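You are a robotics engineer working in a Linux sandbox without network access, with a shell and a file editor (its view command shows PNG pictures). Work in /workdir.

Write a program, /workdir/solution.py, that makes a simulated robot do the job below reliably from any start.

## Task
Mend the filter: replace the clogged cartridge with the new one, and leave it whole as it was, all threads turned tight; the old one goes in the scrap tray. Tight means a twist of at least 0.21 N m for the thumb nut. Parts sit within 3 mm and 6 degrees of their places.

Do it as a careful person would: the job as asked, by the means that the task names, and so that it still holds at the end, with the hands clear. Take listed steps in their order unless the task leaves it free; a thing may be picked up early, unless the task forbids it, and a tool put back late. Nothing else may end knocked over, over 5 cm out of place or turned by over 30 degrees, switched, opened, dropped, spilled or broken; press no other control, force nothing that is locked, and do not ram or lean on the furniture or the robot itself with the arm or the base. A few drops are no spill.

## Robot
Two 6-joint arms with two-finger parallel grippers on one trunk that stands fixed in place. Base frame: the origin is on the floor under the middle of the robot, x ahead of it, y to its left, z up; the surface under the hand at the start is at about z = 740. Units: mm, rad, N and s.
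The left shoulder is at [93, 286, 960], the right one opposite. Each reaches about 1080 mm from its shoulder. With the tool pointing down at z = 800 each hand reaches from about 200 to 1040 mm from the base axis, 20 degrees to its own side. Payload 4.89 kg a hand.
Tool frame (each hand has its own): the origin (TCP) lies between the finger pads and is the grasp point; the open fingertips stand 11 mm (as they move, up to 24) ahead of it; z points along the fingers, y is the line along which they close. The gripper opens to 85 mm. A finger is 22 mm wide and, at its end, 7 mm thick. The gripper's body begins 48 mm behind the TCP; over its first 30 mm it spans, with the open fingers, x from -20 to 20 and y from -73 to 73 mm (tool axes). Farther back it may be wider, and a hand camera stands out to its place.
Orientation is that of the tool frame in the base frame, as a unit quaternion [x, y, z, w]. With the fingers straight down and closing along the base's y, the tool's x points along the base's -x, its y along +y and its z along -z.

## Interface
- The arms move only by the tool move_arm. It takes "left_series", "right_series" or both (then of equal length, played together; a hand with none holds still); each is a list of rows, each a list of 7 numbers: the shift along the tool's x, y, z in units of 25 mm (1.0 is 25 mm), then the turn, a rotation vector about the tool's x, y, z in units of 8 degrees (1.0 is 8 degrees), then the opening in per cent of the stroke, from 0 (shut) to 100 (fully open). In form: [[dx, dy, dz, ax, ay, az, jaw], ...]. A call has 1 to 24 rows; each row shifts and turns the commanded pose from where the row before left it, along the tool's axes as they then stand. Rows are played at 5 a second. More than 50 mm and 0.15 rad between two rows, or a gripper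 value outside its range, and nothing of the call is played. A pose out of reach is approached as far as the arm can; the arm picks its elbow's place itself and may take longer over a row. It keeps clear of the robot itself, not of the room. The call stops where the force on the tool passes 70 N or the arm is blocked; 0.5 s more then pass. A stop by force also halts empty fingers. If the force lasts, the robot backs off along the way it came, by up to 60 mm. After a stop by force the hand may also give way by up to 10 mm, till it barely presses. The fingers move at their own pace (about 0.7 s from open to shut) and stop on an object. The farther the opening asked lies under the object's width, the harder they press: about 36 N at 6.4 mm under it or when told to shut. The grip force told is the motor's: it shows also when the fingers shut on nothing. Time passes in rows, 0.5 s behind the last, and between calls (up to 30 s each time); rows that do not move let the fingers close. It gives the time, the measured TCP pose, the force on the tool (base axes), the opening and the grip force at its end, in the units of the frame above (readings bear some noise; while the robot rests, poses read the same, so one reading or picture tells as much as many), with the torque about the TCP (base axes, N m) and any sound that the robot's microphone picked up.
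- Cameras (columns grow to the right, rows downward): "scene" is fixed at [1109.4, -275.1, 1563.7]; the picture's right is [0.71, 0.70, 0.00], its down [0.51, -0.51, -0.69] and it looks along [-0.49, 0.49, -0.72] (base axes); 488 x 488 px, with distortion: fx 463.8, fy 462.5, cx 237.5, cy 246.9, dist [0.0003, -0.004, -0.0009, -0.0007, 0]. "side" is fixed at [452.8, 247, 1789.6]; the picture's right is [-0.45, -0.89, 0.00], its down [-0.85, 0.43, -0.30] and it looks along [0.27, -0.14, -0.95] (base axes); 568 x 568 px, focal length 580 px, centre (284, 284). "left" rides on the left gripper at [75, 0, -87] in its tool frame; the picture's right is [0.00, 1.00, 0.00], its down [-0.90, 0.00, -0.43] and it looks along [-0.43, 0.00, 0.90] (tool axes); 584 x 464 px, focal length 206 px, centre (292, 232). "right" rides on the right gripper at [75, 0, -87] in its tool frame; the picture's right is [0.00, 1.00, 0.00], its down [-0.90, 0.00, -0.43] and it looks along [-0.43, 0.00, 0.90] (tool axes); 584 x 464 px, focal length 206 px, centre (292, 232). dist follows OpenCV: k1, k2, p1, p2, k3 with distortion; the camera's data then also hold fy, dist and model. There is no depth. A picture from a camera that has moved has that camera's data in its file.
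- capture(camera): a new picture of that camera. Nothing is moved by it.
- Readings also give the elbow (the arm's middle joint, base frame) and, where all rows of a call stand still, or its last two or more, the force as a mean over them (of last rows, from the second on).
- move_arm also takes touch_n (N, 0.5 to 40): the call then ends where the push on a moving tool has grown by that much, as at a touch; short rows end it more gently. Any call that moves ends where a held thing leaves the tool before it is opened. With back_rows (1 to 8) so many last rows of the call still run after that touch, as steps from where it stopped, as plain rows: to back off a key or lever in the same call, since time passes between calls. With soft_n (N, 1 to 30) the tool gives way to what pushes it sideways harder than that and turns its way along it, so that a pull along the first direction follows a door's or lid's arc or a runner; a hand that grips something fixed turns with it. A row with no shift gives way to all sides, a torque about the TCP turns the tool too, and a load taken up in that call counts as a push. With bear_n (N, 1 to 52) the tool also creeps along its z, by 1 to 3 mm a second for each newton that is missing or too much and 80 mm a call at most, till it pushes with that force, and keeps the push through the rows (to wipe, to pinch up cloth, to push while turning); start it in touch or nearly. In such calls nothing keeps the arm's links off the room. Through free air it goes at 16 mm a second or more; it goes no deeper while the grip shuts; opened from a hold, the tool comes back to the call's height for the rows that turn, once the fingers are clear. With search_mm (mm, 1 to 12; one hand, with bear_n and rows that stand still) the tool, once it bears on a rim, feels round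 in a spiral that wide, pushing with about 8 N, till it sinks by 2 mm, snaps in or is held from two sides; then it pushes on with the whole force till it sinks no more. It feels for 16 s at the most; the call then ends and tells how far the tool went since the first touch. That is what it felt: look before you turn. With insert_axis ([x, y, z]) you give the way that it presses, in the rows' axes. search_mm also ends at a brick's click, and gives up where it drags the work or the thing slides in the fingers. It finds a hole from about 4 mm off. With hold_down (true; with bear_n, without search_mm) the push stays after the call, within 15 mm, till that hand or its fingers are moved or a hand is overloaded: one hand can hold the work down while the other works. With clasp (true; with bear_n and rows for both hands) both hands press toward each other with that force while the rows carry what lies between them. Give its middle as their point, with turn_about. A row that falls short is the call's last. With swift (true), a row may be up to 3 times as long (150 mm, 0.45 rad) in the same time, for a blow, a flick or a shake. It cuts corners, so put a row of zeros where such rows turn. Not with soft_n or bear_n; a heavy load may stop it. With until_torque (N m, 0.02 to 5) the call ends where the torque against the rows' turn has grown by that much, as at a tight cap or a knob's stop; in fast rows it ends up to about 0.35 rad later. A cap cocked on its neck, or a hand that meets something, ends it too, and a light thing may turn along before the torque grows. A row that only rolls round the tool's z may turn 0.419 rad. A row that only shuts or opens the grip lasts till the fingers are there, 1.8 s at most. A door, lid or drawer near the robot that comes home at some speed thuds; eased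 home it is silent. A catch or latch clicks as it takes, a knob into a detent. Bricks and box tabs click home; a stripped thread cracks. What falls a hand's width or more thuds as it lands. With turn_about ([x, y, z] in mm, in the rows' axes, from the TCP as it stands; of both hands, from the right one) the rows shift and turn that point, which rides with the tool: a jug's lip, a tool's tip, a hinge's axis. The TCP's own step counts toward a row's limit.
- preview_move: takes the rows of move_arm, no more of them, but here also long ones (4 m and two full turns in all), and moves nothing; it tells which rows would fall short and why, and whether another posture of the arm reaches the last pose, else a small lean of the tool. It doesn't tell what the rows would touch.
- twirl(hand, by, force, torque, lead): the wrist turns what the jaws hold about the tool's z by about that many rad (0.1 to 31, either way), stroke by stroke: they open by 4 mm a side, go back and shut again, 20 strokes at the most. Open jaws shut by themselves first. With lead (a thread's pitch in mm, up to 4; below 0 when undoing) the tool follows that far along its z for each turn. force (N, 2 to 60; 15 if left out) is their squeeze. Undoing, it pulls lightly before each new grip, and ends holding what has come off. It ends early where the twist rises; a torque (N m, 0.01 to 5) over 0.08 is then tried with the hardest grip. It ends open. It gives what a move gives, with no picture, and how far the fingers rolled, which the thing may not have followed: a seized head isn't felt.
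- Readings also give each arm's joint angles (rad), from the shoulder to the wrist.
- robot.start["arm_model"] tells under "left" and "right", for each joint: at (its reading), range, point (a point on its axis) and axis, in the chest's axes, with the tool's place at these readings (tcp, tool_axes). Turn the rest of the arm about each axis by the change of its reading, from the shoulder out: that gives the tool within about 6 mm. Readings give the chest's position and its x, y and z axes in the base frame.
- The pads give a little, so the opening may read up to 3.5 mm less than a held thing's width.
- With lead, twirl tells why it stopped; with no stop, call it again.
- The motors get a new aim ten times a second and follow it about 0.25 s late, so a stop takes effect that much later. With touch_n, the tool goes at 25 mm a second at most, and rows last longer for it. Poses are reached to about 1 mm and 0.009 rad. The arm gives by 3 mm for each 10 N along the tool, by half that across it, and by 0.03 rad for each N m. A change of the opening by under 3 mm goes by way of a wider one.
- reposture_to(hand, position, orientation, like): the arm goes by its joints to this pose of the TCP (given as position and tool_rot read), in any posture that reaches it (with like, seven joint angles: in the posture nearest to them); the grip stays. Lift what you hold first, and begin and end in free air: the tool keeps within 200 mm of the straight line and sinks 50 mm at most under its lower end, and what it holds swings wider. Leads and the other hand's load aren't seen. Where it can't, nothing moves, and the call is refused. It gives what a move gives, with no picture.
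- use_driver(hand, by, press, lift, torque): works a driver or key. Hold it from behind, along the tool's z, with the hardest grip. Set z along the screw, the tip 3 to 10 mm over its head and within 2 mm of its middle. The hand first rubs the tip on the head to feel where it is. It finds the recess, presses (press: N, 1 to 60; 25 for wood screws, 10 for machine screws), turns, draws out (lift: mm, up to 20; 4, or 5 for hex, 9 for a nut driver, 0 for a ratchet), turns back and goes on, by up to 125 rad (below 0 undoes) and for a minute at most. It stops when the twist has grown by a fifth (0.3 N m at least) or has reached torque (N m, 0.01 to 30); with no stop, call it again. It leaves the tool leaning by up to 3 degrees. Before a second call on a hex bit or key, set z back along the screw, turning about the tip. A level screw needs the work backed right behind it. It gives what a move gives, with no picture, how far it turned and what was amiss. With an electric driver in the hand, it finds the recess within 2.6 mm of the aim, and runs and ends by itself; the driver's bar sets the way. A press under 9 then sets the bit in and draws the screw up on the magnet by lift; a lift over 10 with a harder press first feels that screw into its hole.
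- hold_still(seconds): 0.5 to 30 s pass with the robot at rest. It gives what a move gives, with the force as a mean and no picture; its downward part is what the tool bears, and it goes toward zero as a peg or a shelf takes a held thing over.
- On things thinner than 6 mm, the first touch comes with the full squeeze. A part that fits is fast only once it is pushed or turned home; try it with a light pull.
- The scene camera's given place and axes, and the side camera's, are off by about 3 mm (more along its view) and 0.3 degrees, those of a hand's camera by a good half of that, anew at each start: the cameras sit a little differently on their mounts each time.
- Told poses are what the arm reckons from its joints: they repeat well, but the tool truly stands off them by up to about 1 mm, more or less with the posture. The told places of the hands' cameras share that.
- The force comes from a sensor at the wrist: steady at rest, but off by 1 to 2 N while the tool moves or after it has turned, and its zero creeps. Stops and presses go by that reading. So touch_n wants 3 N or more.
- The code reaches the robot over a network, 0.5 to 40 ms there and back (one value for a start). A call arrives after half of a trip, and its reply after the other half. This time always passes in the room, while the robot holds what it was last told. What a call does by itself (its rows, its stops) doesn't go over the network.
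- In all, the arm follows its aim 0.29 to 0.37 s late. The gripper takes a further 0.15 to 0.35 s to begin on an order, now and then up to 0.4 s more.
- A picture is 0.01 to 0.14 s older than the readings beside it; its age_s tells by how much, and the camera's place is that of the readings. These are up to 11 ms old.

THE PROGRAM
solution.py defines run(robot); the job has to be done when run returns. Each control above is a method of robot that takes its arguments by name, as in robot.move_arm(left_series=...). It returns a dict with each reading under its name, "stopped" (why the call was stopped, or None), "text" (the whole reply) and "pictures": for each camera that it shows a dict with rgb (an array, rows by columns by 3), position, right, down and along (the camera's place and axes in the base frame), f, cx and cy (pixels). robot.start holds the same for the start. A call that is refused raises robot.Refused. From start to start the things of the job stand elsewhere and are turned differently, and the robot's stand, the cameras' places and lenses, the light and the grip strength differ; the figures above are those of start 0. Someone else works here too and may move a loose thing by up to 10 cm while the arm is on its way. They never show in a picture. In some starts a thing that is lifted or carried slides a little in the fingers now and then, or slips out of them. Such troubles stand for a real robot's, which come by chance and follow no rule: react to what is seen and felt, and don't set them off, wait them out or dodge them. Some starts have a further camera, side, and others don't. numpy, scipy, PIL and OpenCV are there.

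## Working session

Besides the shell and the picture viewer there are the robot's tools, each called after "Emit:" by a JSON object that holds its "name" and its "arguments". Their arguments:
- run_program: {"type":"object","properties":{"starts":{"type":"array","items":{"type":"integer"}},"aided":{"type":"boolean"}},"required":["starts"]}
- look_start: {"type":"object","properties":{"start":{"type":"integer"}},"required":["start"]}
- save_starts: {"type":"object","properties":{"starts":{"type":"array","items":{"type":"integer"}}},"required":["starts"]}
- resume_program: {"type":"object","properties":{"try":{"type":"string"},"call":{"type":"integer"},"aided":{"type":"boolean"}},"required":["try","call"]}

Start 0 reads:
time: 0.0
left_position: [624.2, 419.9, 1135.6]
left_tool_rot: [0.0, 1.0, 0.0, 0.0]
left_ft_force: [0.0, 0.0, 0.0]
left_wrist_torque: [0.0, 0.0, 0.0]
left_width: 85.2
left_grip_force: 0.0
left_joint angles: [-0.239, 0.133, 0.0, 1.449, 1.581, 1.571, -0.239]
left_elbow: [115.9, 426.0, 1380.9]
right_position: [548.8, -113.9, 1117.9]
right_tool_rot: [0.001, 1.0, -0.001, 0.0]
right_ft_force: [0.0, 0.0, 0.0]
right_wrist_torque: [0.0, 0.0, 0.0]
right_width: 85.2
right_grip_force: 0.0
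right_joint angles: [0.325, 0.164, 0.0, 1.456, 1.62, 1.571, 0.326]
right_elbow: [123.9, -390.8, 1379.1]
chest position: [-0.1, 0.1, 960.1]
chest axes: [[1.0, 0.0, 0.0], [0.0, 1.0, 0.0], [0.0, 0.0, 1.0]]
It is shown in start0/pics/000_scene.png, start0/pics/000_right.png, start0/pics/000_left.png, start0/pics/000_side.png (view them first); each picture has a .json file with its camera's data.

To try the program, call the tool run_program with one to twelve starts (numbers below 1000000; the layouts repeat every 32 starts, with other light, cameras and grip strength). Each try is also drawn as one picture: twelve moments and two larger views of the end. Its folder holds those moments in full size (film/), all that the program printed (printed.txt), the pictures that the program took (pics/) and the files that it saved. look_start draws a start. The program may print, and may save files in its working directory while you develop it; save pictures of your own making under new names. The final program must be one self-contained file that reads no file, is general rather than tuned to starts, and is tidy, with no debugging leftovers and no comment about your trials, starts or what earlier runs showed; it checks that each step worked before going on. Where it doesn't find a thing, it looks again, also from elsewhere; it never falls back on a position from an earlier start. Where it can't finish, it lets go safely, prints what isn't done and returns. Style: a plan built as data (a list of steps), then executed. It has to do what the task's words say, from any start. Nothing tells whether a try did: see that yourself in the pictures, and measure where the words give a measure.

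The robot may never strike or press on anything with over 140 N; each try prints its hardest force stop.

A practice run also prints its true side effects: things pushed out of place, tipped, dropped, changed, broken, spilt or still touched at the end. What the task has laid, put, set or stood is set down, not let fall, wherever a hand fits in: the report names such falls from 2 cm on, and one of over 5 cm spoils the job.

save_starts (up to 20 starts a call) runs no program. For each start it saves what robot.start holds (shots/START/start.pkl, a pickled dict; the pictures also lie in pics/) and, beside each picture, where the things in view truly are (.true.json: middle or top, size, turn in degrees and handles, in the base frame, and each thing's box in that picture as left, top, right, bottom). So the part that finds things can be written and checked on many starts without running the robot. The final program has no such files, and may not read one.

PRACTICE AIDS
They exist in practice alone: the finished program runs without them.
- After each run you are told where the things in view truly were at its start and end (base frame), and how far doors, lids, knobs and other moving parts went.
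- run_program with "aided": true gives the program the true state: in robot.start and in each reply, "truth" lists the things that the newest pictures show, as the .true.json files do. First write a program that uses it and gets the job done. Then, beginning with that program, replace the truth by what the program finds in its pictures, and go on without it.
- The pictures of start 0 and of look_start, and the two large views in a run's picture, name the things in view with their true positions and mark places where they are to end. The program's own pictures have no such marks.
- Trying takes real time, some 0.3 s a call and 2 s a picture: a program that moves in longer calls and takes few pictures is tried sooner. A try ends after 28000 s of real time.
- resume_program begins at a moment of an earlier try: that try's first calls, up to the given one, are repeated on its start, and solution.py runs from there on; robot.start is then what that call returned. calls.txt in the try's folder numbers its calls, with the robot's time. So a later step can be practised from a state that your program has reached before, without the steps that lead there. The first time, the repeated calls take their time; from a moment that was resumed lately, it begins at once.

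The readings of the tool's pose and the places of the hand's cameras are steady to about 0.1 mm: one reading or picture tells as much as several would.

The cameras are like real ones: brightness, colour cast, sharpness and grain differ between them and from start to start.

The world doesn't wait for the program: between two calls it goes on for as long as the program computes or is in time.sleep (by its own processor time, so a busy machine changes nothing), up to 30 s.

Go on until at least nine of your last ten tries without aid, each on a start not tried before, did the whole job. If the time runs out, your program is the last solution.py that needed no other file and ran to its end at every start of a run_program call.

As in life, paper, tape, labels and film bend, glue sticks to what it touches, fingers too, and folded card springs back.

```bash
cd /workdir; ls -laR . | head -50; cat start0/pics/*.json
```

```text
.:
total 16
drwxr-xr-x  4 agent agent 4096 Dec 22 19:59 .
drwxr-xr-x 22 root  root  4096 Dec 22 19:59 ..
drwxr-xr-x  2 agent agent 4096 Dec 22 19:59 pics
drwxr-xr-x  3 agent agent 4096 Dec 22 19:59 start0

./pics:
total 8
drwxr-xr-x 2 agent agent 4096 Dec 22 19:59 .
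drwxr-xr-x 4 agent agent 4096 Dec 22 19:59 ..

./start0:
total 12
drwxr-xr-x 3 agent agent 4096 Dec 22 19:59 .
drwxr-xr-x 4 agent agent 4096 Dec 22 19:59 ..
drwxr-xr-x 2 agent agent 4096 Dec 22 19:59 pics

./start0/pics:
total 1448
drwxr-xr-x 2 agent agent   4096 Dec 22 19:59 .
drwxr-xr-x 3 agent agent   4096 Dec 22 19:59 ..
-rw-r--r-- 1 agent agent    192 Jan  1  1970 000_left.json
-rw-r--r-- 1 agent agent 400160 Jan  1  1970 000_left.png
-rw-r--r-- 1 agent agent    196 Jan  1  1970 000_right.json
-rw-r--r-- 1 agent agent 283418 Jan  1  1970 000_right.png
-rw-r--r-- 1 agent agent    276 Jan  1  1970 000_scene.json
-rw-r--r-- 1 agent agent 354186 Jan  1  1970 000_scene.png
-rw-r--r-- 1 agent agent    197 Jan  1  1970 000_side.json
-rw-r--r-- 1 agent agent 412827 Jan  1  1970 000_side.png
{"position": [549.0, 419.9, 1223.3], "right": [0.0008, 1.0, 0.0006], "down": [0.9023, -0.001, 0.4311], "along": [0.4311, 0.0002, -0.9023], "f": 206.0, "cx": 292.0, "cy": 232.0, "age_s": 0.067}{"position": [473.7, -113.4, 1206.1], "right": [0.0018, 1.0, -0.0006], "down": [0.9027, -0.0014, 0.4303], "along": [0.4303, -0.0013, -0.9027], "f": 206.0, "cx": 292.0, "cy": 232.0, "age_s": 0.092}{"position": [1109.4, -275.1, 1563.7], "right": [0.7099, 0.7043, 0.0], "down": [0.5076, -0.5116, -0.6933], "along": [-0.4883, 0.4921, -0.7207], "f": 463.8, "cx": 237.5, "cy": 246.9, "fy": 462.5, "dist": [0.0003, -0.004, -0.0009, -0.0007, 0], "model": "radial", "age_s": 0.068}{"position": [452.8, 247.0, 1789.6], "right": [-0.4546, -0.8907, 0.0], "down": [-0.8496, 0.4337, -0.3001], "along": [0.2673, -0.1364, -0.9539], "f": 579.8, "cx": 284.0, "cy": 284.0, "age_s": 0.084}
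```

View /workdir/start0/pics/000_scene.png

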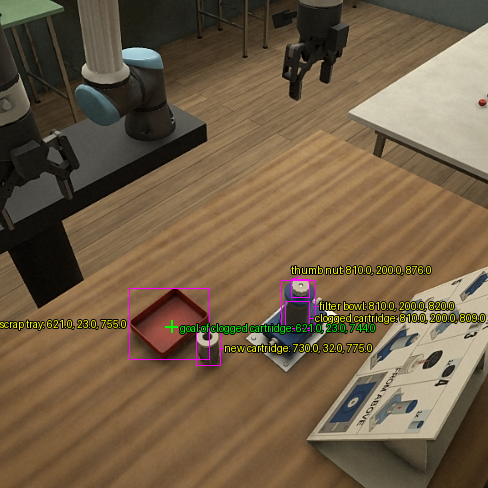

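View /workdir/start0/pics/000_right.png

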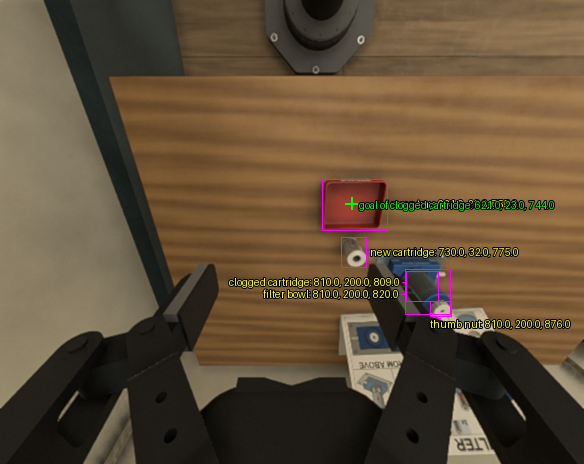

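View /workdir/start0/pics/000_left.png

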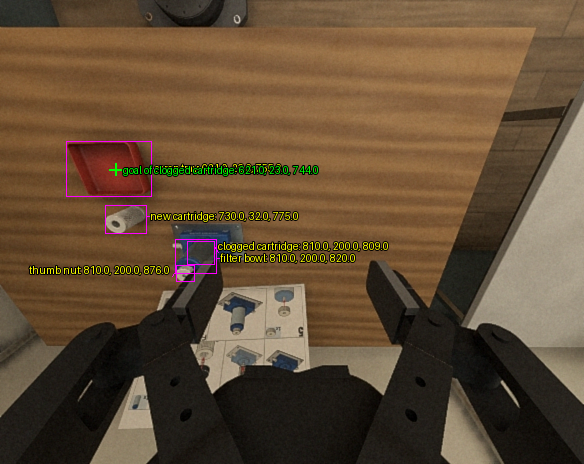

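View /workdir/start0/pics/000_side.png

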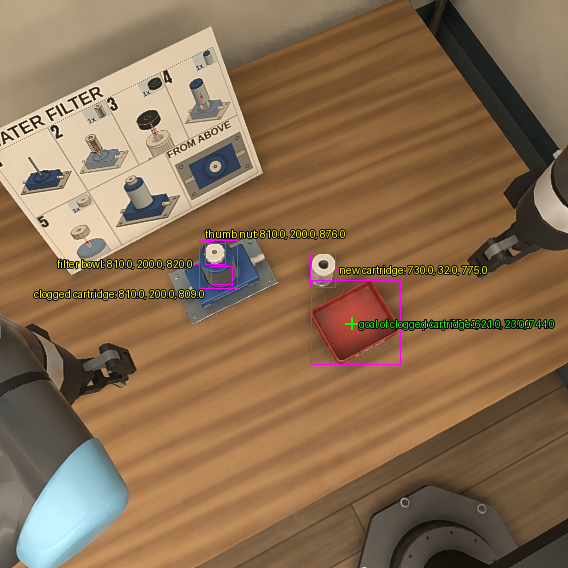

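Emit:
{"name": "save_starts", "arguments": {"starts": [0,1,2,3,4,5,6,7,8,9,10,11,12,13,14,15]}}

```text
shots/0: start.pkl, pics/000_scene.true.json, pics/000_right.true.json, pics/000_left.true.json, pics/000_side.true.json
shots/1: start.pkl, pics/000_scene.true.json, pics/000_right.true.json, pics/000_left.true.json, pics/000_side.true.json
shots/2: start.pkl, pics/000_scene.true.json, pics/000_right.true.json, pics/000_left.true.json, pics/000_side.true.json
shots/3: start.pkl, pics/000_scene.true.json, pics/000_right.true.json, pics/000_left.true.json, pics/000_side.true.json
shots/4: start.pkl, pics/000_scene.true.json, pics/000_right.true.json, pics/000_left.true.json, pics/000_side.true.json
shots/5: start.pkl, pics/000_scene.true.json, pics/000_right.true.json, pics/000_left.true.json, pics/000_side.true.json
shots/6: start.pkl, pics/000_scene.true.json, pics/000_right.true.json, pics/000_left.true.json, pics/000_side.true.json
shots/7: start.pkl, pics/000_scene.true.json, pics/000_right.true.json, pics/000_left.true.json, pics/000_side.true.json
shots/8: start.pkl, pics/000_scene.true.json, pics/000_right.true.json, pics/000_left.true.json, pics/000_side.true.json
shots/9: start.pkl, pics/000_scene.true.json, pics/000_right.true.json, pics/000_left.true.json, pics/000_side.true.json
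shots/10: start.pkl, pics/000_scene.true.json, pics/000_right.true.json, pics/000_left.true.json, pics/000_side.true.json
shots/11: start.pkl, pics/000_scene.true.json, pics/000_right.true.json, pics/000_left.true.json, pics/000_side.true.json
shots/12: start.pkl, pics/000_scene.true.json, pics/000_right.true.json, pics/000_left.true.json, pics/000_side.true.json
shots/13: start.pkl, pics/000_scene.true.json, pics/000_right.true.json, pics/000_left.true.json, pics/000_side.true.json
shots/14: start.pkl, pics/000_scene.true.json, pics/000_right.true.json, pics/000_left.true.json, pics/000_side.true.json
shots/15: start.pkl, pics/000_scene.true.json, pics/000_right.true.json, pics/000_left.true.json, pics/000_side.true.json
```

```bash
cd /workdir; python3 -c "
from PIL import Image
im=Image.open('start0/pics/000_side.png').crop((0,20,300,330)).resize((1200,1240),Image.LANCZOS); im.save('/tmp/a.png')"; nproc; free -g; python3 -V; pip list 2>/dev/null
```

```text
2
               total        used        free      shared  buff/cache   available
Mem:               3           0           3           0           0           3
Swap:              0           0           0
Python 3.13.15
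```

View /tmp/a.png

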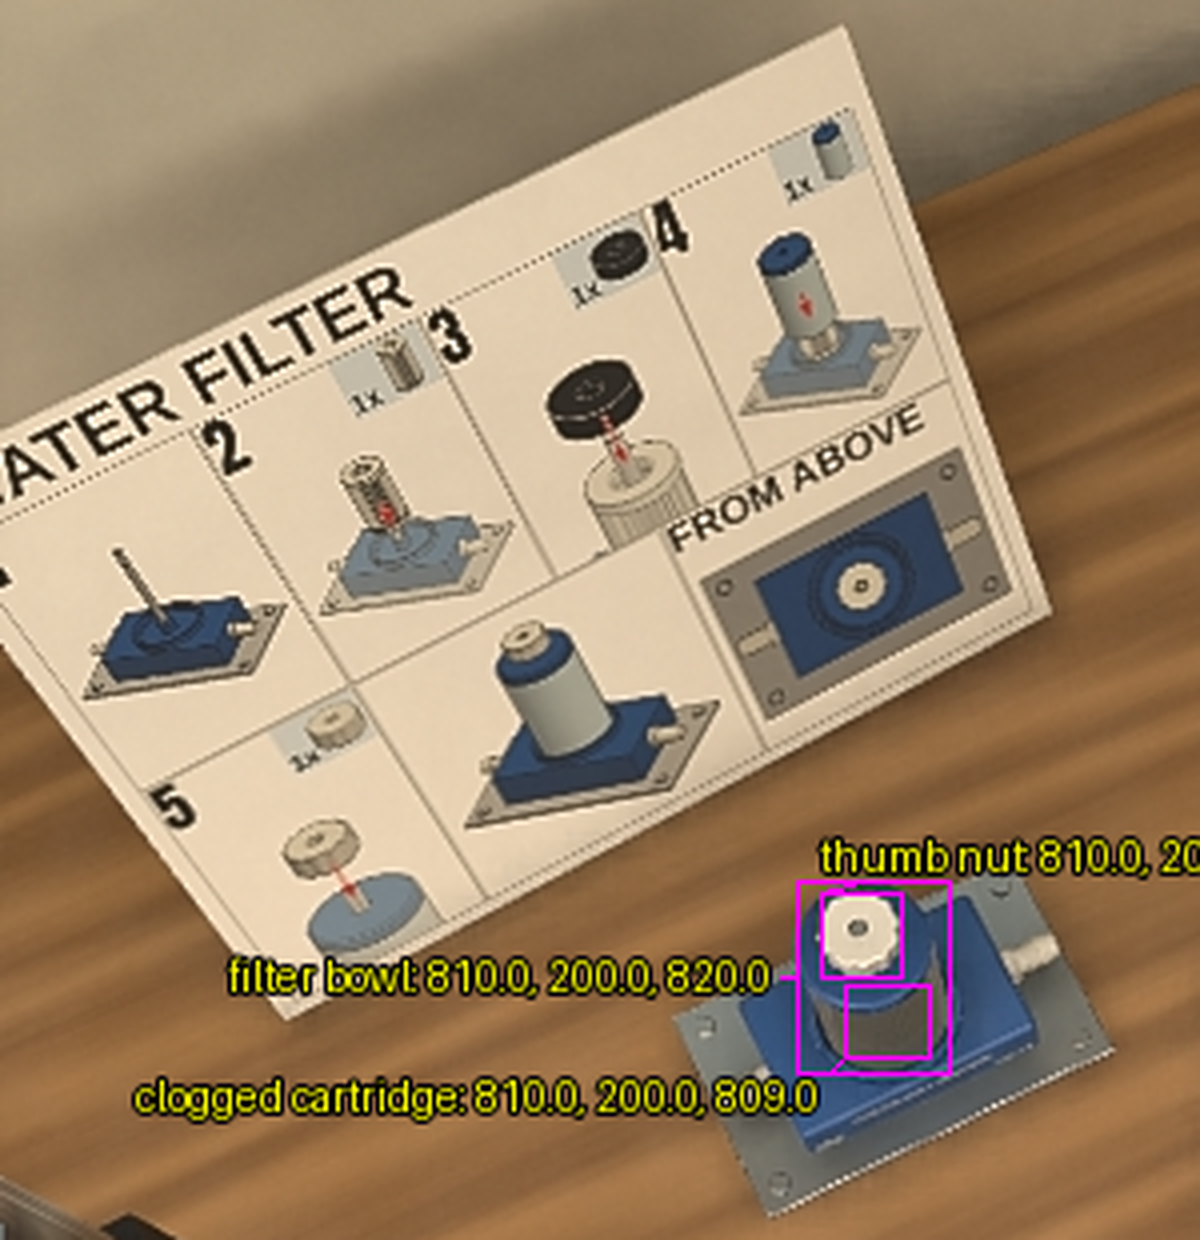

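```bash
cd /workdir; ls shots/0 shots/0/pics; cat shots/0/pics/000_side.true.json; echo; python3 -c "
import pickle
d=pickle.load(open('shots/0/start.pkl','rb'))
for k,v in d.items():
    if k=='pictures':
        for c,p in v.items(): print(c,{a:(b if a!='rgb' else b.shape) for a,b in p.items()})
    else: print(k,repr(v))
"
```

```text
shots/0:
pics
start.pkl

shots/0/pics:
000_left.json
000_left.png
000_left.true.json
000_right.json
000_right.png
000_right.true.json
000_scene.json
000_scene.png
000_scene.true.json
000_side.json
000_side.png
000_side.true.json
{"time_s": 0.0, "things": [{"name": "new cartridge", "centre": [730.0, 32.0, 775.0], "size": [41.0, 41.0, 70.0], "yaw": 153.0, "tilt": 0, "foot_top_z": [740.0, 810.0], "box": [310, 253, 335, 287]}, {"name": "filter bowl", "centre": [810.0, 200.0, 820.0], "size": [57.0, 57.0, 93.0], "yaw": -90.0, "tilt": 0, "foot_top_z": [774.0, 867.0], "box": [199, 240, 237, 288]}, {"name": "thumb nut", "centre": [810.0, 200.0, 876.0], "size": [33.0, 33.0, 18.0], "yaw": -90.0, "tilt": 0, "foot_top_z": [867.0, 885.0], "box": [205, 243, 225, 264]}, {"name": "clogged cartridge", "centre": [810.0, 200.0, 809.0], "size": [41.0, 41.0, 70.0], "yaw": -90.0, "tilt": 0, "foot_top_z": [774.0, 844.0], "box": [211, 266, 232, 284]}, {"name": "scrap", "top": [621.0, 23.0, 744.0], "size": [124.0, 104.0], "yaw": -89.0}, {"name": "scrap tray", "centre": [621.0, 23.0, 755.0], "size": [130.0, 110.0, 30.0], "yaw": -89.0, "tilt": 0, "foot_top_z": [740.0, 770.0], "box": [311, 280, 400, 364]}]}
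stopped None
text 'time: 0.0\nleft_position: [624.2, 419.9, 1135.6]\nleft_tool_rot: [0.0, 1.0, 0.0, 0.0]\nleft_ft_force: [0.0, 0.0, 0.0]\nleft_wrist_torque: [0.0, 0.0, 0.0]\nleft_width: 85.2\nleft_grip_force: 0.0\nleft_joint angles: [-0.239, 0.133, 0.0, 1.449, 1.581, 1.571, -0.239]\nleft_elbow: [115.9, 426.0, 1380.9]\nright_position: [548.8, -113.9, 1117.9]\nright_tool_rot: [0.001, 1.0, -0.001, 0.0]\nright_ft_force: [0.0, 0.0, 0.0]\nright_wrist_torque: [0.0, 0.0, 0.0]\nright_width: 85.2\nright_grip_force: 0.0\nright_joint angles: [0.325, 0.164, 0.0, 1.456, 1.62, 1.571, 0.326]\nright_elbow: [123.9, -390.8, 1379.1]\nchest position: [-0.1, 0.1, 960.1]\nchest axes: [[1.0, 0.0, 0.0], [0.0, 1.0, 0.0], [0.0, 0.0, 1.0]]'
time 0.0
left_position [624.2, 419.9, 1135.6]
left_tool_rot [0.0, 1.0, 0.0, 0.0]
left_ft_force [0.0, 0.0, 0.0]
left_wrist_torque [0.0, 0.0, 0.0]
left_width 85.2
left_grip_force 0.0
left_joint angles [-0.239, 0.133, 0.0, 1.449, 1.581, 1.571, -0.239]
left_elbow [115.9, 426.0, 1380.9]
right_position [548.8, -113.9, 1117.9]
right_tool_rot [0.001, 1.0, -0.001, 0.0]
right_ft_force [0.0, 0.0, 0.0]
right_wrist_torque [0.0, 0.0, 0.0]
right_width 85.2
right_grip_force 0.0
right_joint angles [0.325, 0.164, 0.0, 1.456, 1.62, 1.571, 0.326]
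right_elbow [123.9, -390.8, 1379.1]
chest position [-0.1, 0.1, 960.1]
chest axes [[1.0, 0.0, 0.0], [0.0, 1.0, 0.0], [0.0, 0.0, 1.0]]
scene {'position': array([1109.4, -275.1, 1563.7]), 'right': array([0.7099, 0.7043, 0.    ]), 'down': array([ 0.5076, -0.5116, -0.6933]), 'along': array([-0.4883,  0.4921, -0.7207]), 'f': 463.8, 'cx': 237.5, 'cy': 246.9, 'fy': 462.5, 'dist': array([ 0.0003, -0.004 , -0.0009, -0.0007,  0.    ]), 'model': 'radial', 'age_s': 0.068, 'rgb': (488, 488, 3)}
right {'position': array([ 473.7, -113.4, 1206.1]), 'right': array([ 1.8e-03,  1.0e+00, -6.0e-04]), 'down': array([ 0.9027, -0.0014,  0.4303]), 'along': array([ 0.4303, -0.0013, -0.9027]), 'f': 206.0, 'cx': 292.0, 'cy': 232.0, 'age_s': 0.092, 'rgb': (464, 584, 3)}
left {'position': array([ 549. ,  419.9, 1223.3]), 'right': array([8.e-04, 1.e+00, 6.e-04]), 'down': array([ 0.9023, -0.001 ,  0.4311]), 'along': array([ 4.311e-01,  2.000e-04, -9.023e-01]), 'f': 206.0, 'cx': 292.0, 'cy': 232.0, 'age_s': 0.067, 'rgb': (464, 584, 3)}
side {'position': array([ 452.8,  247. , 1789.6]), 'right': array([-0.4546, -0.8907,  0.    ]), 'down': array([-0.8496,  0.4337, -0.3001]), 'along': array([ 0.2673, -0.1364, -0.9539]), 'f': 579.8, 'cx': 284.0, 'cy': 284.0, 'age_s': 0.084, 'rgb': (568, 568, 3)}
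arm_model {'left': {'at': [-0.23963, 0.13212, 0.0, 1.4481, 1.58057, 1.5708, -0.23946], 'range': [[-2.96706, 2.96706], [-1.65806, 1.95477], [0.0, 0.0], [0.03491, 2.86234], [-1.15192, 4.76475], [-2.96706, 2.96706], [-3.05433, 3.05433]], 'point': [[60.0, 420.0, 0.0], [92.8, 285.9, 0.0], [92.8, 285.9, 0.0], [116.1, 426.5, 421.3], [496.8, 519.5, 417.6], [527.0, 396.1, 417.6], [624.2, 419.9, 317.6]], 'axis': [[0.0, 0.0, -1.0], [-0.2373, 0.9714, 0.0], [0.0, 0.0, 0.0], [-0.2373, 0.9714, 0.0], [0.2373, -0.9714, 0.0], [0.9714, 0.2373, 0.0002], [-0.0002, 0.0, 1.0]], 'slides': [False, False, False, False, False, False, False], 'tcp': [624.2, 419.9, 175.6], 'tool_axes': [[-1.0, -0.0001, -0.0002], [-0.0001, 1.0, 0.0], [0.0002, 0.0, -1.0]]}, 'right': {'at': [0.32533, 0.16441, 0.0, 1.45526, 1.61879, 1.57149, 0.32638], 'range': [[-2.96706, 2.96706], [-1.65806, 1.95477], [0.0, 0.0], [0.03491, 2.86234], [-1.15192, 4.76475], [-2.96706, 2.96706], [-3.05433, 3.05433]], 'point': [[60.0, -420.0, 0.0], [15.9, -289.2, 0.0], [15.9, -289.2, 0.0], [123.7, -391.1, 419.3], [494.7, -266.0, 400.2], [454.1, -145.7, 400.2], [548.8, -113.8, 300.1]], 'axis': [[0.0, 0.0, 1.0], [-0.3196, 0.9475, 0.0], [0.0, 0.0, 0.0], [-0.3196, 0.9475, 0.0], [0.3196, -0.9475, 0.0], [-0.9475, -0.3196, 0.0008], [-0.0005, -0.001, -1.0]], 'slides': [False, False, False, False, False, False, False], 'tcp': [548.7, -113.9, 158.0], 'tool_axes': [[-1.0, 0.0011, 0.0005], [0.0011, 1.0, -0.001], [-0.0005, -0.001, -1.0]]}}
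```

Emit:
{"name": "save_starts", "arguments": {"starts": [16,17,18,19,20,21]}}

```text
shots/16: start.pkl, pics/000_scene.true.json, pics/000_right.true.json, pics/000_left.true.json, pics/000_side.true.json
shots/17: start.pkl, pics/000_scene.true.json, pics/000_right.true.json, pics/000_left.true.json, pics/000_side.true.json
shots/18: start.pkl, pics/000_scene.true.json, pics/000_right.true.json, pics/000_left.true.json, pics/000_side.true.json
shots/19: start.pkl, pics/000_scene.true.json, pics/000_right.true.json, pics/000_left.true.json, pics/000_side.true.json
shots/20: start.pkl, pics/000_scene.true.json, pics/000_right.true.json, pics/000_left.true.json, pics/000_side.true.json
shots/21: start.pkl, pics/000_scene.true.json, pics/000_right.true.json, pics/000_left.true.json, pics/000_side.true.json
```

```bash
cd /workdir; python3 -c "
import pickle,json,glob
from PIL import Image
import numpy as np
for s in range(22):
    d=pickle.load(open(f'shots/{s}/start.pkl','rb'))
    th={}
    for f in glob.glob(f'shots/{s}/pics/*.true.json'):
        for t in json.load(open(f))['things']: th[t['name']]=t
    print(s,list(d['pictures']),d['left_position'],d['right_position'],d['chest position'],d['left_tool_rot'],d['right_tool_rot'])
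    for n,t in sorted(th.items()): print('    ',n,t.get('centre',t.get('top')),t['size'],t['yaw'],t.get('foot_top_z'))
W=Image.new('RGB',(4*488,3*488))
for s in range(12):
    d=pickle.load(open(f'shots/{s}/start.pkl','rb'))
    W.paste(Image.fromarray(d['pictures']['scene']['rgb']).resize((488,488)),((s%4)*488,(s//4)*488))
W.save('/tmp/a.png')
"
```

```text
0 ['scene', 'right', 'left', 'side'] [624.2, 419.9, 1135.6] [548.8, -113.9, 1117.9] [-0.1, 0.1, 960.1] [0.0, 1.0, 0.0, 0.0] [0.001, 1.0, -0.001, 0.0]
     clogged cartridge [810.0, 200.0, 809.0] [41.0, 41.0, 70.0] -90.0 [774.0, 844.0]
     filter bowl [810.0, 200.0, 820.0] [57.0, 57.0, 93.0] -90.0 [774.0, 867.0]
     new cartridge [730.0, 32.0, 775.0] [41.0, 41.0, 70.0] 153.0 [740.0, 810.0]
     scrap [621.0, 23.0, 744.0] [124.0, 104.0] -89.0 None
     scrap tray [621.0, 23.0, 755.0] [130.0, 110.0, 30.0] -89.0 [740.0, 770.0]
     thumb nut [810.0, 200.0, 876.0] [33.0, 33.0, 18.0] -90.0 [867.0, 885.0]
1 ['scene', 'right', 'left', 'side'] [649.0, 215.2, 1064.0] [519.0, -212.1, 1164.7] [-0.0, 0.0, 960.0] [0.001, 1.0, 0.0, 0.0] [0.0, 1.0, 0.0, 0.0]
     clogged cartridge [760.0, 100.0, 809.0] [41.0, 41.0, 70.0] -90.0 [774.0, 844.0]
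     filter bowl [760.0, 100.0, 820.0] [57.0, 57.0, 93.0] -90.0 [774.0, 867.0]
     new cartridge [776.0, -47.0, 775.0] [41.0, 41.0, 70.0] 153.0 [740.0, 810.0]
     scrap [657.0, -268.0, 744.0] [124.0, 104.0] -111.0 None
     scrap tray [657.0, -268.0, 755.0] [130.0, 110.0, 30.0] -111.0 [740.0, 770.0]
     thumb nut [760.0, 100.0, 876.0] [33.0, 33.0, 18.0] -90.0 [867.0, 885.0]
2 ['scene', 'right', 'left', 'side'] [573.1, 478.7, 1143.1] [539.6, -152.8, 1129.1] [0.2, 0.1, 959.9] [0.0, 1.0, 0.0, 0.0] [0.001, 1.0, 0.0, 0.0]
     clogged cartridge [810.0, 250.0, 809.0] [41.0, 41.0, 70.0] -90.0 [774.0, 844.0]
     filter bowl [810.0, 250.0, 820.0] [57.0, 57.0, 93.0] -90.0 [774.0, 867.0]
     new cartridge [833.0, 41.0, 775.0] [41.0, 41.0, 70.0] -167.0 [740.0, 810.0]
     press plate [810.0, 250.0, 850.0] [37.0, 37.0, 12.0] -90.0 [844.0, 856.0]
     scrap [705.0, 89.0, 744.0] [124.0, 104.0] 170.0 None
     thumb nut [810.0, 250.0, 876.0] [33.0, 33.0, 18.0] -90.0 [867.0, 885.0]
3 ['scene', 'right', 'left', 'side'] [625.0, 471.2, 1153.4] [550.9, -101.1, 1104.9] [-0.2, -0.0, 960.0] [0.0, 1.0, 0.0, 0.0] [0.0, 1.0, 0.0, -0.001]
     clogged cartridge [760.0, 250.0, 809.0] [41.0, 41.0, 70.0] -90.0 [774.0, 844.0]
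     filter bowl [760.0, 250.0, 820.0] [57.0, 57.0, 93.0] -90.0 [774.0, 867.0]
     new cartridge [644.0, 321.0, 775.0] [41.0, 41.0, 70.0] 54.0 [740.0, 810.0]
     press plate [760.0, 250.0, 850.0] [37.0, 37.0, 12.0] -90.0 [844.0, 856.0]
     scrap [737.0, -19.0, 744.0] [124.0, 104.0] -145.0 None
     scrap tray [737.0, -19.0, 755.0] [130.0, 110.0, 30.0] -145.0 [740.0, 770.0]
     thumb nut [760.0, 250.0, 876.0] [33.0, 33.0, 18.0] -90.0 [867.0, 885.0]
4 ['scene', 'right', 'left', 'side'] [574.4, 287.0, 1118.0] [529.7, -182.9, 1173.1] [-0.1, 0.0, 960.0] [0.0, 1.0, 0.0, 0.0] [0.0, 1.0, 0.0, 0.0]
     clogged cartridge [810.0, 150.0, 809.0] [41.0, 41.0, 70.0] -90.0 [774.0, 844.0]
     filter bowl [810.0, 150.0, 820.0] [57.0, 57.0, 93.0] -90.0 [774.0, 867.0]
     new cartridge [723.0, 53.0, 775.0] [41.0, 41.0, 70.0] -152.0 [740.0, 810.0]
     press plate [810.0, 150.0, 850.0] [37.0, 37.0, 12.0] -90.0 [844.0, 856.0]
     scrap [906.0, -97.0, 744.0] [124.0, 104.0] -146.0 None
     thumb nut [810.0, 150.0, 876.0] [33.0, 33.0, 18.0] -90.0 [867.0, 885.0]
5 ['scene', 'right', 'left', 'side'] [592.4, 347.3, 1108.5] [547.0, -122.6, 1151.4] [0.2, 0.2, 960.0] [0.0, 1.0, 0.0, 0.0] [0.001, 1.0, 0.0, 0.0]
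     clogged cartridge [860.0, 200.0, 809.0] [41.0, 41.0, 70.0] -90.0 [774.0, 844.0]
     filter bowl [860.0, 200.0, 820.0] [57.0, 57.0, 93.0] -90.0 [774.0, 867.0]
     new cartridge [768.0, 277.0, 775.0] [41.0, 41.0, 70.0] 3.0 [740.0, 810.0]
     press plate [860.0, 200.0, 850.0] [37.0, 37.0, 12.0] -90.0 [844.0, 856.0]
     scrap [797.0, -69.0, 744.0] [124.0, 104.0] -99.0 None
     thumb nut [860.0, 200.0, 876.0] [33.0, 33.0, 18.0] -90.0 [867.0, 885.0]
6 ['scene', 'right', 'left', 'side'] [486.2, 278.9, 1085.7] [622.5, -183.2, 1081.1] [0.1, 0.1, 960.0] [0.0, 1.0, 0.0, 0.0] [0.0, 1.0, 0.0, 0.0]
     clogged cartridge [810.0, 200.0, 809.0] [41.0, 41.0, 70.0] -90.0 [774.0, 844.0]
     filter bowl [810.0, 200.0, 820.0] [57.0, 57.0, 93.0] -90.0 [774.0, 867.0]
     new cartridge [901.0, 121.0, 775.0] [41.0, 41.0, 70.0] 173.0 [740.0, 810.0]
     press plate [810.0, 200.0, 850.0] [37.0, 37.0, 12.0] -90.0 [844.0, 856.0]
     scrap [743.0, -30.0, 744.0] [124.0, 104.0] -61.0 None
     scrap tray [743.0, -30.0, 755.0] [130.0, 110.0, 30.0] -61.0 [740.0, 770.0]
     thumb nut [810.0, 200.0, 876.0] [33.0, 33.0, 18.0] -90.0 [867.0, 885.0]
7 ['scene', 'right', 'left', 'side'] [569.0, 266.5, 1099.0] [519.9, -209.7, 1134.6] [0.1, -0.2, 960.1] [0.0, 1.0, 0.0, 0.0] [0.0, 1.0, 0.0, 0.0]
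     clogged cartridge [760.0, 100.0, 809.0] [41.0, 41.0, 70.0] -90.0 [774.0, 844.0]
     filter bowl [760.0, 100.0, 820.0] [57.0, 57.0, 93.0] -90.0 [774.0, 867.0]
     new cartridge [803.0, -37.0, 775.0] [41.0, 41.0, 70.0] 123.0 [740.0, 810.0]
     scrap [754.0, -166.0, 744.0] [124.0, 104.0] -131.0 None
     thumb nut [760.0, 100.0, 876.0] [33.0, 33.0, 18.0] -90.0 [867.0, 885.0]
8 ['scene', 'right', 'left', 'side'] [661.4, 378.5, 1085.7] [512.7, -225.4, 1172.1] [0.1, 0.1, 960.1] [0.0, 1.0, 0.0, 0.0] [0.0, 1.0, 0.0, -0.001]
     clogged cartridge [760.0, 150.0, 809.0] [41.0, 41.0, 70.0] -90.0 [774.0, 844.0]
     filter bowl [760.0, 150.0, 820.0] [57.0, 57.0, 93.0] -90.0 [774.0, 867.0]
     new cartridge [654.0, 30.0, 775.0] [41.0, 41.0, 70.0] 69.0 [740.0, 810.0]
     scrap [729.0, -169.0, 744.0] [124.0, 104.0] -57.0 None
     thumb nut [760.0, 150.0, 876.0] [33.0, 33.0, 18.0] -90.0 [867.0, 885.0]
9 ['scene', 'right', 'left', 'side'] [563.6, 357.0, 1123.0] [551.0, -100.6, 1090.0] [-0.1, 0.1, 959.8] [0.0, 1.0, 0.0, 0.0] [0.0, 1.0, 0.001, 0.0]
     clogged cartridge [910.0, 200.0, 809.0] [41.0, 41.0, 70.0] -90.0 [774.0, 844.0]
     filter bowl [910.0, 200.0, 820.0] [57.0, 57.0, 93.0] -90.0 [774.0, 867.0]
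     new cartridge [808.0, 223.0, 775.0] [41.0, 41.0, 70.0] 59.0 [740.0, 810.0]
     scrap [774.0, -78.0, 744.0] [124.0, 104.0] -52.0 None
     scrap tray [774.0, -78.0, 755.0] [130.0, 110.0, 30.0] -52.0 [740.0, 770.0]
     thumb nut [910.0, 200.0, 876.0] [33.0, 33.0, 18.0] -90.0 [867.0, 885.0]
10 ['scene', 'right', 'left', 'side'] [483.2, 284.0, 1164.8] [548.7, -113.1, 1075.6] [0.0, 0.1, 960.0] [0.0, 1.0, 0.0, 0.0] [0.0, 1.0, 0.001, 0.001]
     clogged cartridge [810.0, 150.0, 809.0] [41.0, 41.0, 70.0] -90.0 [774.0, 844.0]
     filter bowl [810.0, 150.0, 820.0] [57.0, 57.0, 93.0] -90.0 [774.0, 867.0]
     new cartridge [778.0, -5.0, 775.0] [41.0, 41.0, 70.0] 23.0 [740.0, 810.0]
     press plate [810.0, 150.0, 850.0] [37.0, 37.0, 12.0] -90.0 [844.0, 856.0]
     scrap [648.0, 22.0, 744.0] [124.0, 104.0] -134.0 None
     scrap tray [648.0, 22.0, 755.0] [130.0, 110.0, 30.0] -134.0 [740.0, 770.0]
     thumb nut [810.0, 150.0, 876.0] [33.0, 33.0, 18.0] -90.0 [867.0, 885.0]
11 ['scene', 'right', 'left', 'side'] [630.4, 334.5, 1069.0] [547.4, -120.1, 1125.0] [-0.1, -0.1, 959.9] [0.0, 1.0, 0.0, 0.0] [0.0, 1.0, 0.0, 0.0]
     clogged cartridge [760.0, 150.0, 809.0] [41.0, 41.0, 70.0] -90.0 [774.0, 844.0]
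     filter bowl [760.0, 150.0, 820.0] [57.0, 57.0, 93.0] -90.0 [774.0, 867.0]
     new cartridge [883.0, 37.0, 775.0] [41.0, 41.0, 70.0] -70.0 [740.0, 810.0]
     press plate [760.0, 150.0, 850.0] [37.0, 37.0, 12.0] -90.0 [844.0, 856.0]
     scrap [606.0, -7.0, 744.0] [124.0, 104.0] -87.0 None
     scrap tray [606.0, -7.0, 755.0] [130.0, 110.0, 30.0] -87.0 [740.0, 770.0]
     thumb nut [760.0, 150.0, 876.0] [33.0, 33.0, 18.0] -90.0 [867.0, 885.0]
12 ['scene', 'right', 'left', 'side'] [627.4, 395.5, 1134.1] [550.3, -111.2, 1143.1] [0.1, -0.0, 960.1] [0.0, 1.0, 0.0, 0.0] [0.001, 1.0, -0.002, 0.003]
     clogged cartridge [810.0, 250.0, 809.0] [41.0, 41.0, 70.0] -90.0 [774.0, 844.0]
     filter bowl [810.0, 250.0, 820.0] [57.0, 57.0, 93.0] -90.0 [774.0, 867.0]
     new cartridge [695.0, 188.0, 775.0] [41.0, 41.0, 70.0] -73.0 [740.0, 810.0]
     press plate [810.0, 250.0, 850.0] [37.0, 37.0, 12.0] -90.0 [844.0, 856.0]
     scrap [679.0, -59.0, 744.0] [124.0, 104.0] -119.0 None
     scrap tray [679.0, -59.0, 755.0] [130.0, 110.0, 30.0] -119.0 [740.0, 770.0]
     thumb nut [810.0, 250.0, 876.0] [33.0, 33.0, 18.0] -90.0 [867.0, 885.0]
13 ['scene', 'right', 'left', 'side'] [515.7, 317.4, 1108.4] [529.0, -183.8, 1134.2] [0.1, 0.1, 959.9] [0.0, 1.0, 0.001, 0.0] [-0.001, 1.0, 0.0, 0.001]
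     clogged cartridge [760.0, 150.0, 809.0] [41.0, 41.0, 70.0] -90.0 [774.0, 844.0]
     filter bowl [760.0, 150.0, 820.0] [57.0, 57.0, 93.0] -90.0 [774.0, 867.0]
     new cartridge [870.0, 190.0, 775.0] [41.0, 41.0, 70.0] 60.0 [740.0, 810.0]
     press plate [760.0, 150.0, 850.0] [37.0, 37.0, 12.0] -90.0 [844.0, 856.0]
     scrap [685.0, -71.0, 744.0] [124.0, 104.0] 90.0 None
     scrap tray [685.0, -71.0, 755.0] [130.0, 110.0, 30.0] 90.0 [740.0, 770.0]
     thumb nut [760.0, 150.0, 876.0] [33.0, 33.0, 18.0] -90.0 [867.0, 885.0]
14 ['scene', 'right', 'left', 'side'] [568.5, 243.0, 1086.5] [562.7, -226.6, 1151.9] [0.2, 0.0, 960.2] [0.0, 1.0, 0.0, 0.0] [0.0, 1.0, 0.0, -0.001]
     clogged cartridge [810.0, 100.0, 809.0] [41.0, 41.0, 70.0] -90.0 [774.0, 844.0]
     filter bowl [810.0, 100.0, 820.0] [57.0, 57.0, 93.0] -90.0 [774.0, 867.0]
     new cartridge [905.0, 50.0, 775.0] [41.0, 41.0, 70.0] 11.0 [740.0, 810.0]
     scrap [646.0, 34.0, 744.0] [124.0, 104.0] 15.0 None
     scrap tray [646.0, 34.0, 755.0] [130.0, 110.0, 30.0] 15.0 [740.0, 770.0]
     thumb nut [810.0, 100.0, 876.0] [33.0, 33.0, 18.0] -90.0 [867.0, 885.0]
15 ['scene', 'right', 'left', 'side'] [534.5, 270.2, 1129.0] [545.4, -127.7, 1092.8] [-0.0, -0.1, 960.1] [0.001, 1.0, 0.0, 0.0] [0.0, 1.0, 0.001, 0.001]
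     clogged cartridge [860.0, 150.0, 809.0] [41.0, 41.0, 70.0] -90.0 [774.0, 844.0]
     filter bowl [860.0, 150.0, 820.0] [57.0, 57.0, 93.0] -90.0 [774.0, 867.0]
     new cartridge [921.0, -54.0, 775.0] [41.0, 41.0, 70.0] -22.0 [740.0, 810.0]
     press plate [860.0, 150.0, 850.0] [37.0, 37.0, 12.0] -90.0 [844.0, 856.0]
     scrap [787.0, -97.0, 744.0] [124.0, 104.0] -77.0 None
     scrap tray [787.0, -97.0, 755.0] [130.0, 110.0, 30.0] -77.0 [740.0, 770.0]
     thumb nut [860.0, 150.0, 876.0] [33.0, 33.0, 18.0] -90.0 [867.0, 885.0]
16 ['scene', 'right', 'left', 'side'] [544.8, 298.5, 1152.5] [540.7, -147.2, 1140.7] [0.1, 0.1, 960.1] [0.0, 1.0, -0.001, -0.001] [0.0, 1.0, 0.0, 0.0]
     clogged cartridge [860.0, 100.0, 809.0] [41.0, 41.0, 70.0] -90.0 [774.0, 844.0]
     filter bowl [860.0, 100.0, 820.0] [57.0, 57.0, 93.0] -90.0 [774.0, 867.0]
     new cartridge [969.0, 37.0, 775.0] [41.0, 41.0, 70.0] -98.0 [740.0, 810.0]
     press plate [860.0, 100.0, 850.0] [37.0, 37.0, 12.0] -90.0 [844.0, 856.0]
     scrap [887.0, -94.0, 744.0] [124.0, 104.0] -52.0 None
     thumb nut [860.0, 100.0, 876.0] [33.0, 33.0, 18.0] -90.0 [867.0, 885.0]
17 ['scene', 'right', 'left', 'side'] [625.8, 451.6, 1087.8] [552.5, -92.8, 1102.5] [-0.0, 0.2, 960.1] [0.0, 1.0, 0.0, 0.0] [0.001, 1.0, 0.001, 0.0]
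     clogged cartridge [760.0, 200.0, 809.0] [41.0, 41.0, 70.0] -90.0 [774.0, 844.0]
     filter bowl [760.0, 200.0, 820.0] [57.0, 57.0, 93.0] -90.0 [774.0, 867.0]
     new cartridge [857.0, 94.0, 775.0] [41.0, 41.0, 70.0] 152.0 [740.0, 810.0]
     press plate [760.0, 200.0, 850.0] [37.0, 37.0, 12.0] -90.0 [844.0, 856.0]
     scrap [617.0, 59.0, 744.0] [124.0, 104.0] 65.0 None
     scrap tray [617.0, 59.0, 755.0] [130.0, 110.0, 30.0] 65.0 [740.0, 770.0]
     thumb nut [760.0, 200.0, 876.0] [33.0, 33.0, 18.0] -90.0 [867.0, 885.0]
18 ['scene', 'right', 'left', 'side'] [635.1, 410.0, 1095.2] [467.7, -77.3, 1138.6] [0.1, 0.1, 960.2] [0.0, 1.0, 0.0, 0.0] [0.0, 1.0, 0.0, -0.001]
     clogged cartridge [760.0, 250.0, 809.0] [41.0, 41.0, 70.0] -90.0 [774.0, 844.0]
     filter bowl [760.0, 250.0, 820.0] [57.0, 57.0, 93.0] -90.0 [774.0, 867.0]
     new cartridge [645.0, 93.0, 775.0] [41.0, 41.0, 70.0] 124.0 [740.0, 810.0]
     press plate [760.0, 250.0, 850.0] [37.0, 37.0, 12.0] -90.0 [844.0, 856.0]
     scrap [709.0, -106.0, 744.0] [124.0, 104.0] -61.0 None
     thumb nut [760.0, 250.0, 876.0] [33.0, 33.0, 18.0] -90.0 [867.0, 885.0]
19 ['scene', 'right', 'left', 'side'] [610.3, 337.1, 1114.3] [570.9, -213.8, 1168.9] [0.1, 0.1, 959.8] [0.0, 1.0, 0.0, 0.0] [0.0, 1.0, 0.0, -0.001]
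     clogged cartridge [810.0, 200.0, 809.0] [41.0, 41.0, 70.0] -90.0 [774.0, 844.0]
     filter bowl [810.0, 200.0, 820.0] [57.0, 57.0, 93.0] -90.0 [774.0, 867.0]
     new cartridge [808.0, 9.0, 775.0] [41.0, 41.0, 70.0] 97.0 [740.0, 810.0]
     scrap [759.0, -158.0, 744.0] [124.0, 104.0] -115.0 None
     thumb nut [810.0, 200.0, 876.0] [33.0, 33.0, 18.0] -90.0 [867.0, 885.0]
20 ['scene', 'right', 'left', 'side'] [493.0, 266.7, 1154.4] [545.8, -128.2, 1129.6] [0.2, -0.1, 960.0] [0.0, 1.0, 0.0, 0.0] [0.0, 1.0, 0.0, 0.001]
     clogged cartridge [610.0, 100.0, 809.0] [41.0, 41.0, 70.0] -90.0 [774.0, 844.0]
     filter bowl [610.0, 100.0, 820.0] [57.0, 57.0, 93.0] -90.0 [774.0, 867.0]
     new cartridge [690.0, 114.0, 775.0] [41.0, 41.0, 70.0] -84.0 [740.0, 810.0]
     press plate [610.0, 100.0, 850.0] [37.0, 37.0, 12.0] -90.0 [844.0, 856.0]
     scrap [477.0, -174.0, 744.0] [124.0, 104.0] -46.0 None
     scrap tray [477.0, -174.0, 755.0] [130.0, 110.0, 30.0] -46.0 [740.0, 770.0]
     thumb nut [610.0, 100.0, 876.0] [33.0, 33.0, 18.0] -90.0 [867.0, 885.0]
21 ['scene', 'right', 'left', 'side'] [553.8, 348.2, 1064.5] [528.4, -186.3, 1161.0] [-0.2, 0.1, 960.0] [0.0, 1.0, 0.0, -0.001] [0.0, 1.0, 0.001, 0.0]
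     clogged cartridge [810.0, 150.0, 809.0] [41.0, 41.0, 70.0] -90.0 [774.0, 844.0]
     filter bowl [810.0, 150.0, 820.0] [57.0, 57.0, 93.0] -90.0 [774.0, 867.0]
     new cartridge [846.0, -9.0, 775.0] [41.0, 41.0, 70.0] 125.0 [740.0, 810.0]
     press plate [810.0, 150.0, 850.0] [37.0, 37.0, 12.0] -90.0 [844.0, 856.0]
     scrap [844.0, -162.0, 744.0] [124.0, 104.0] -95.0 None
     thumb nut [810.0, 150.0, 876.0] [33.0, 33.0, 18.0] -90.0 [867.0, 885.0]
```

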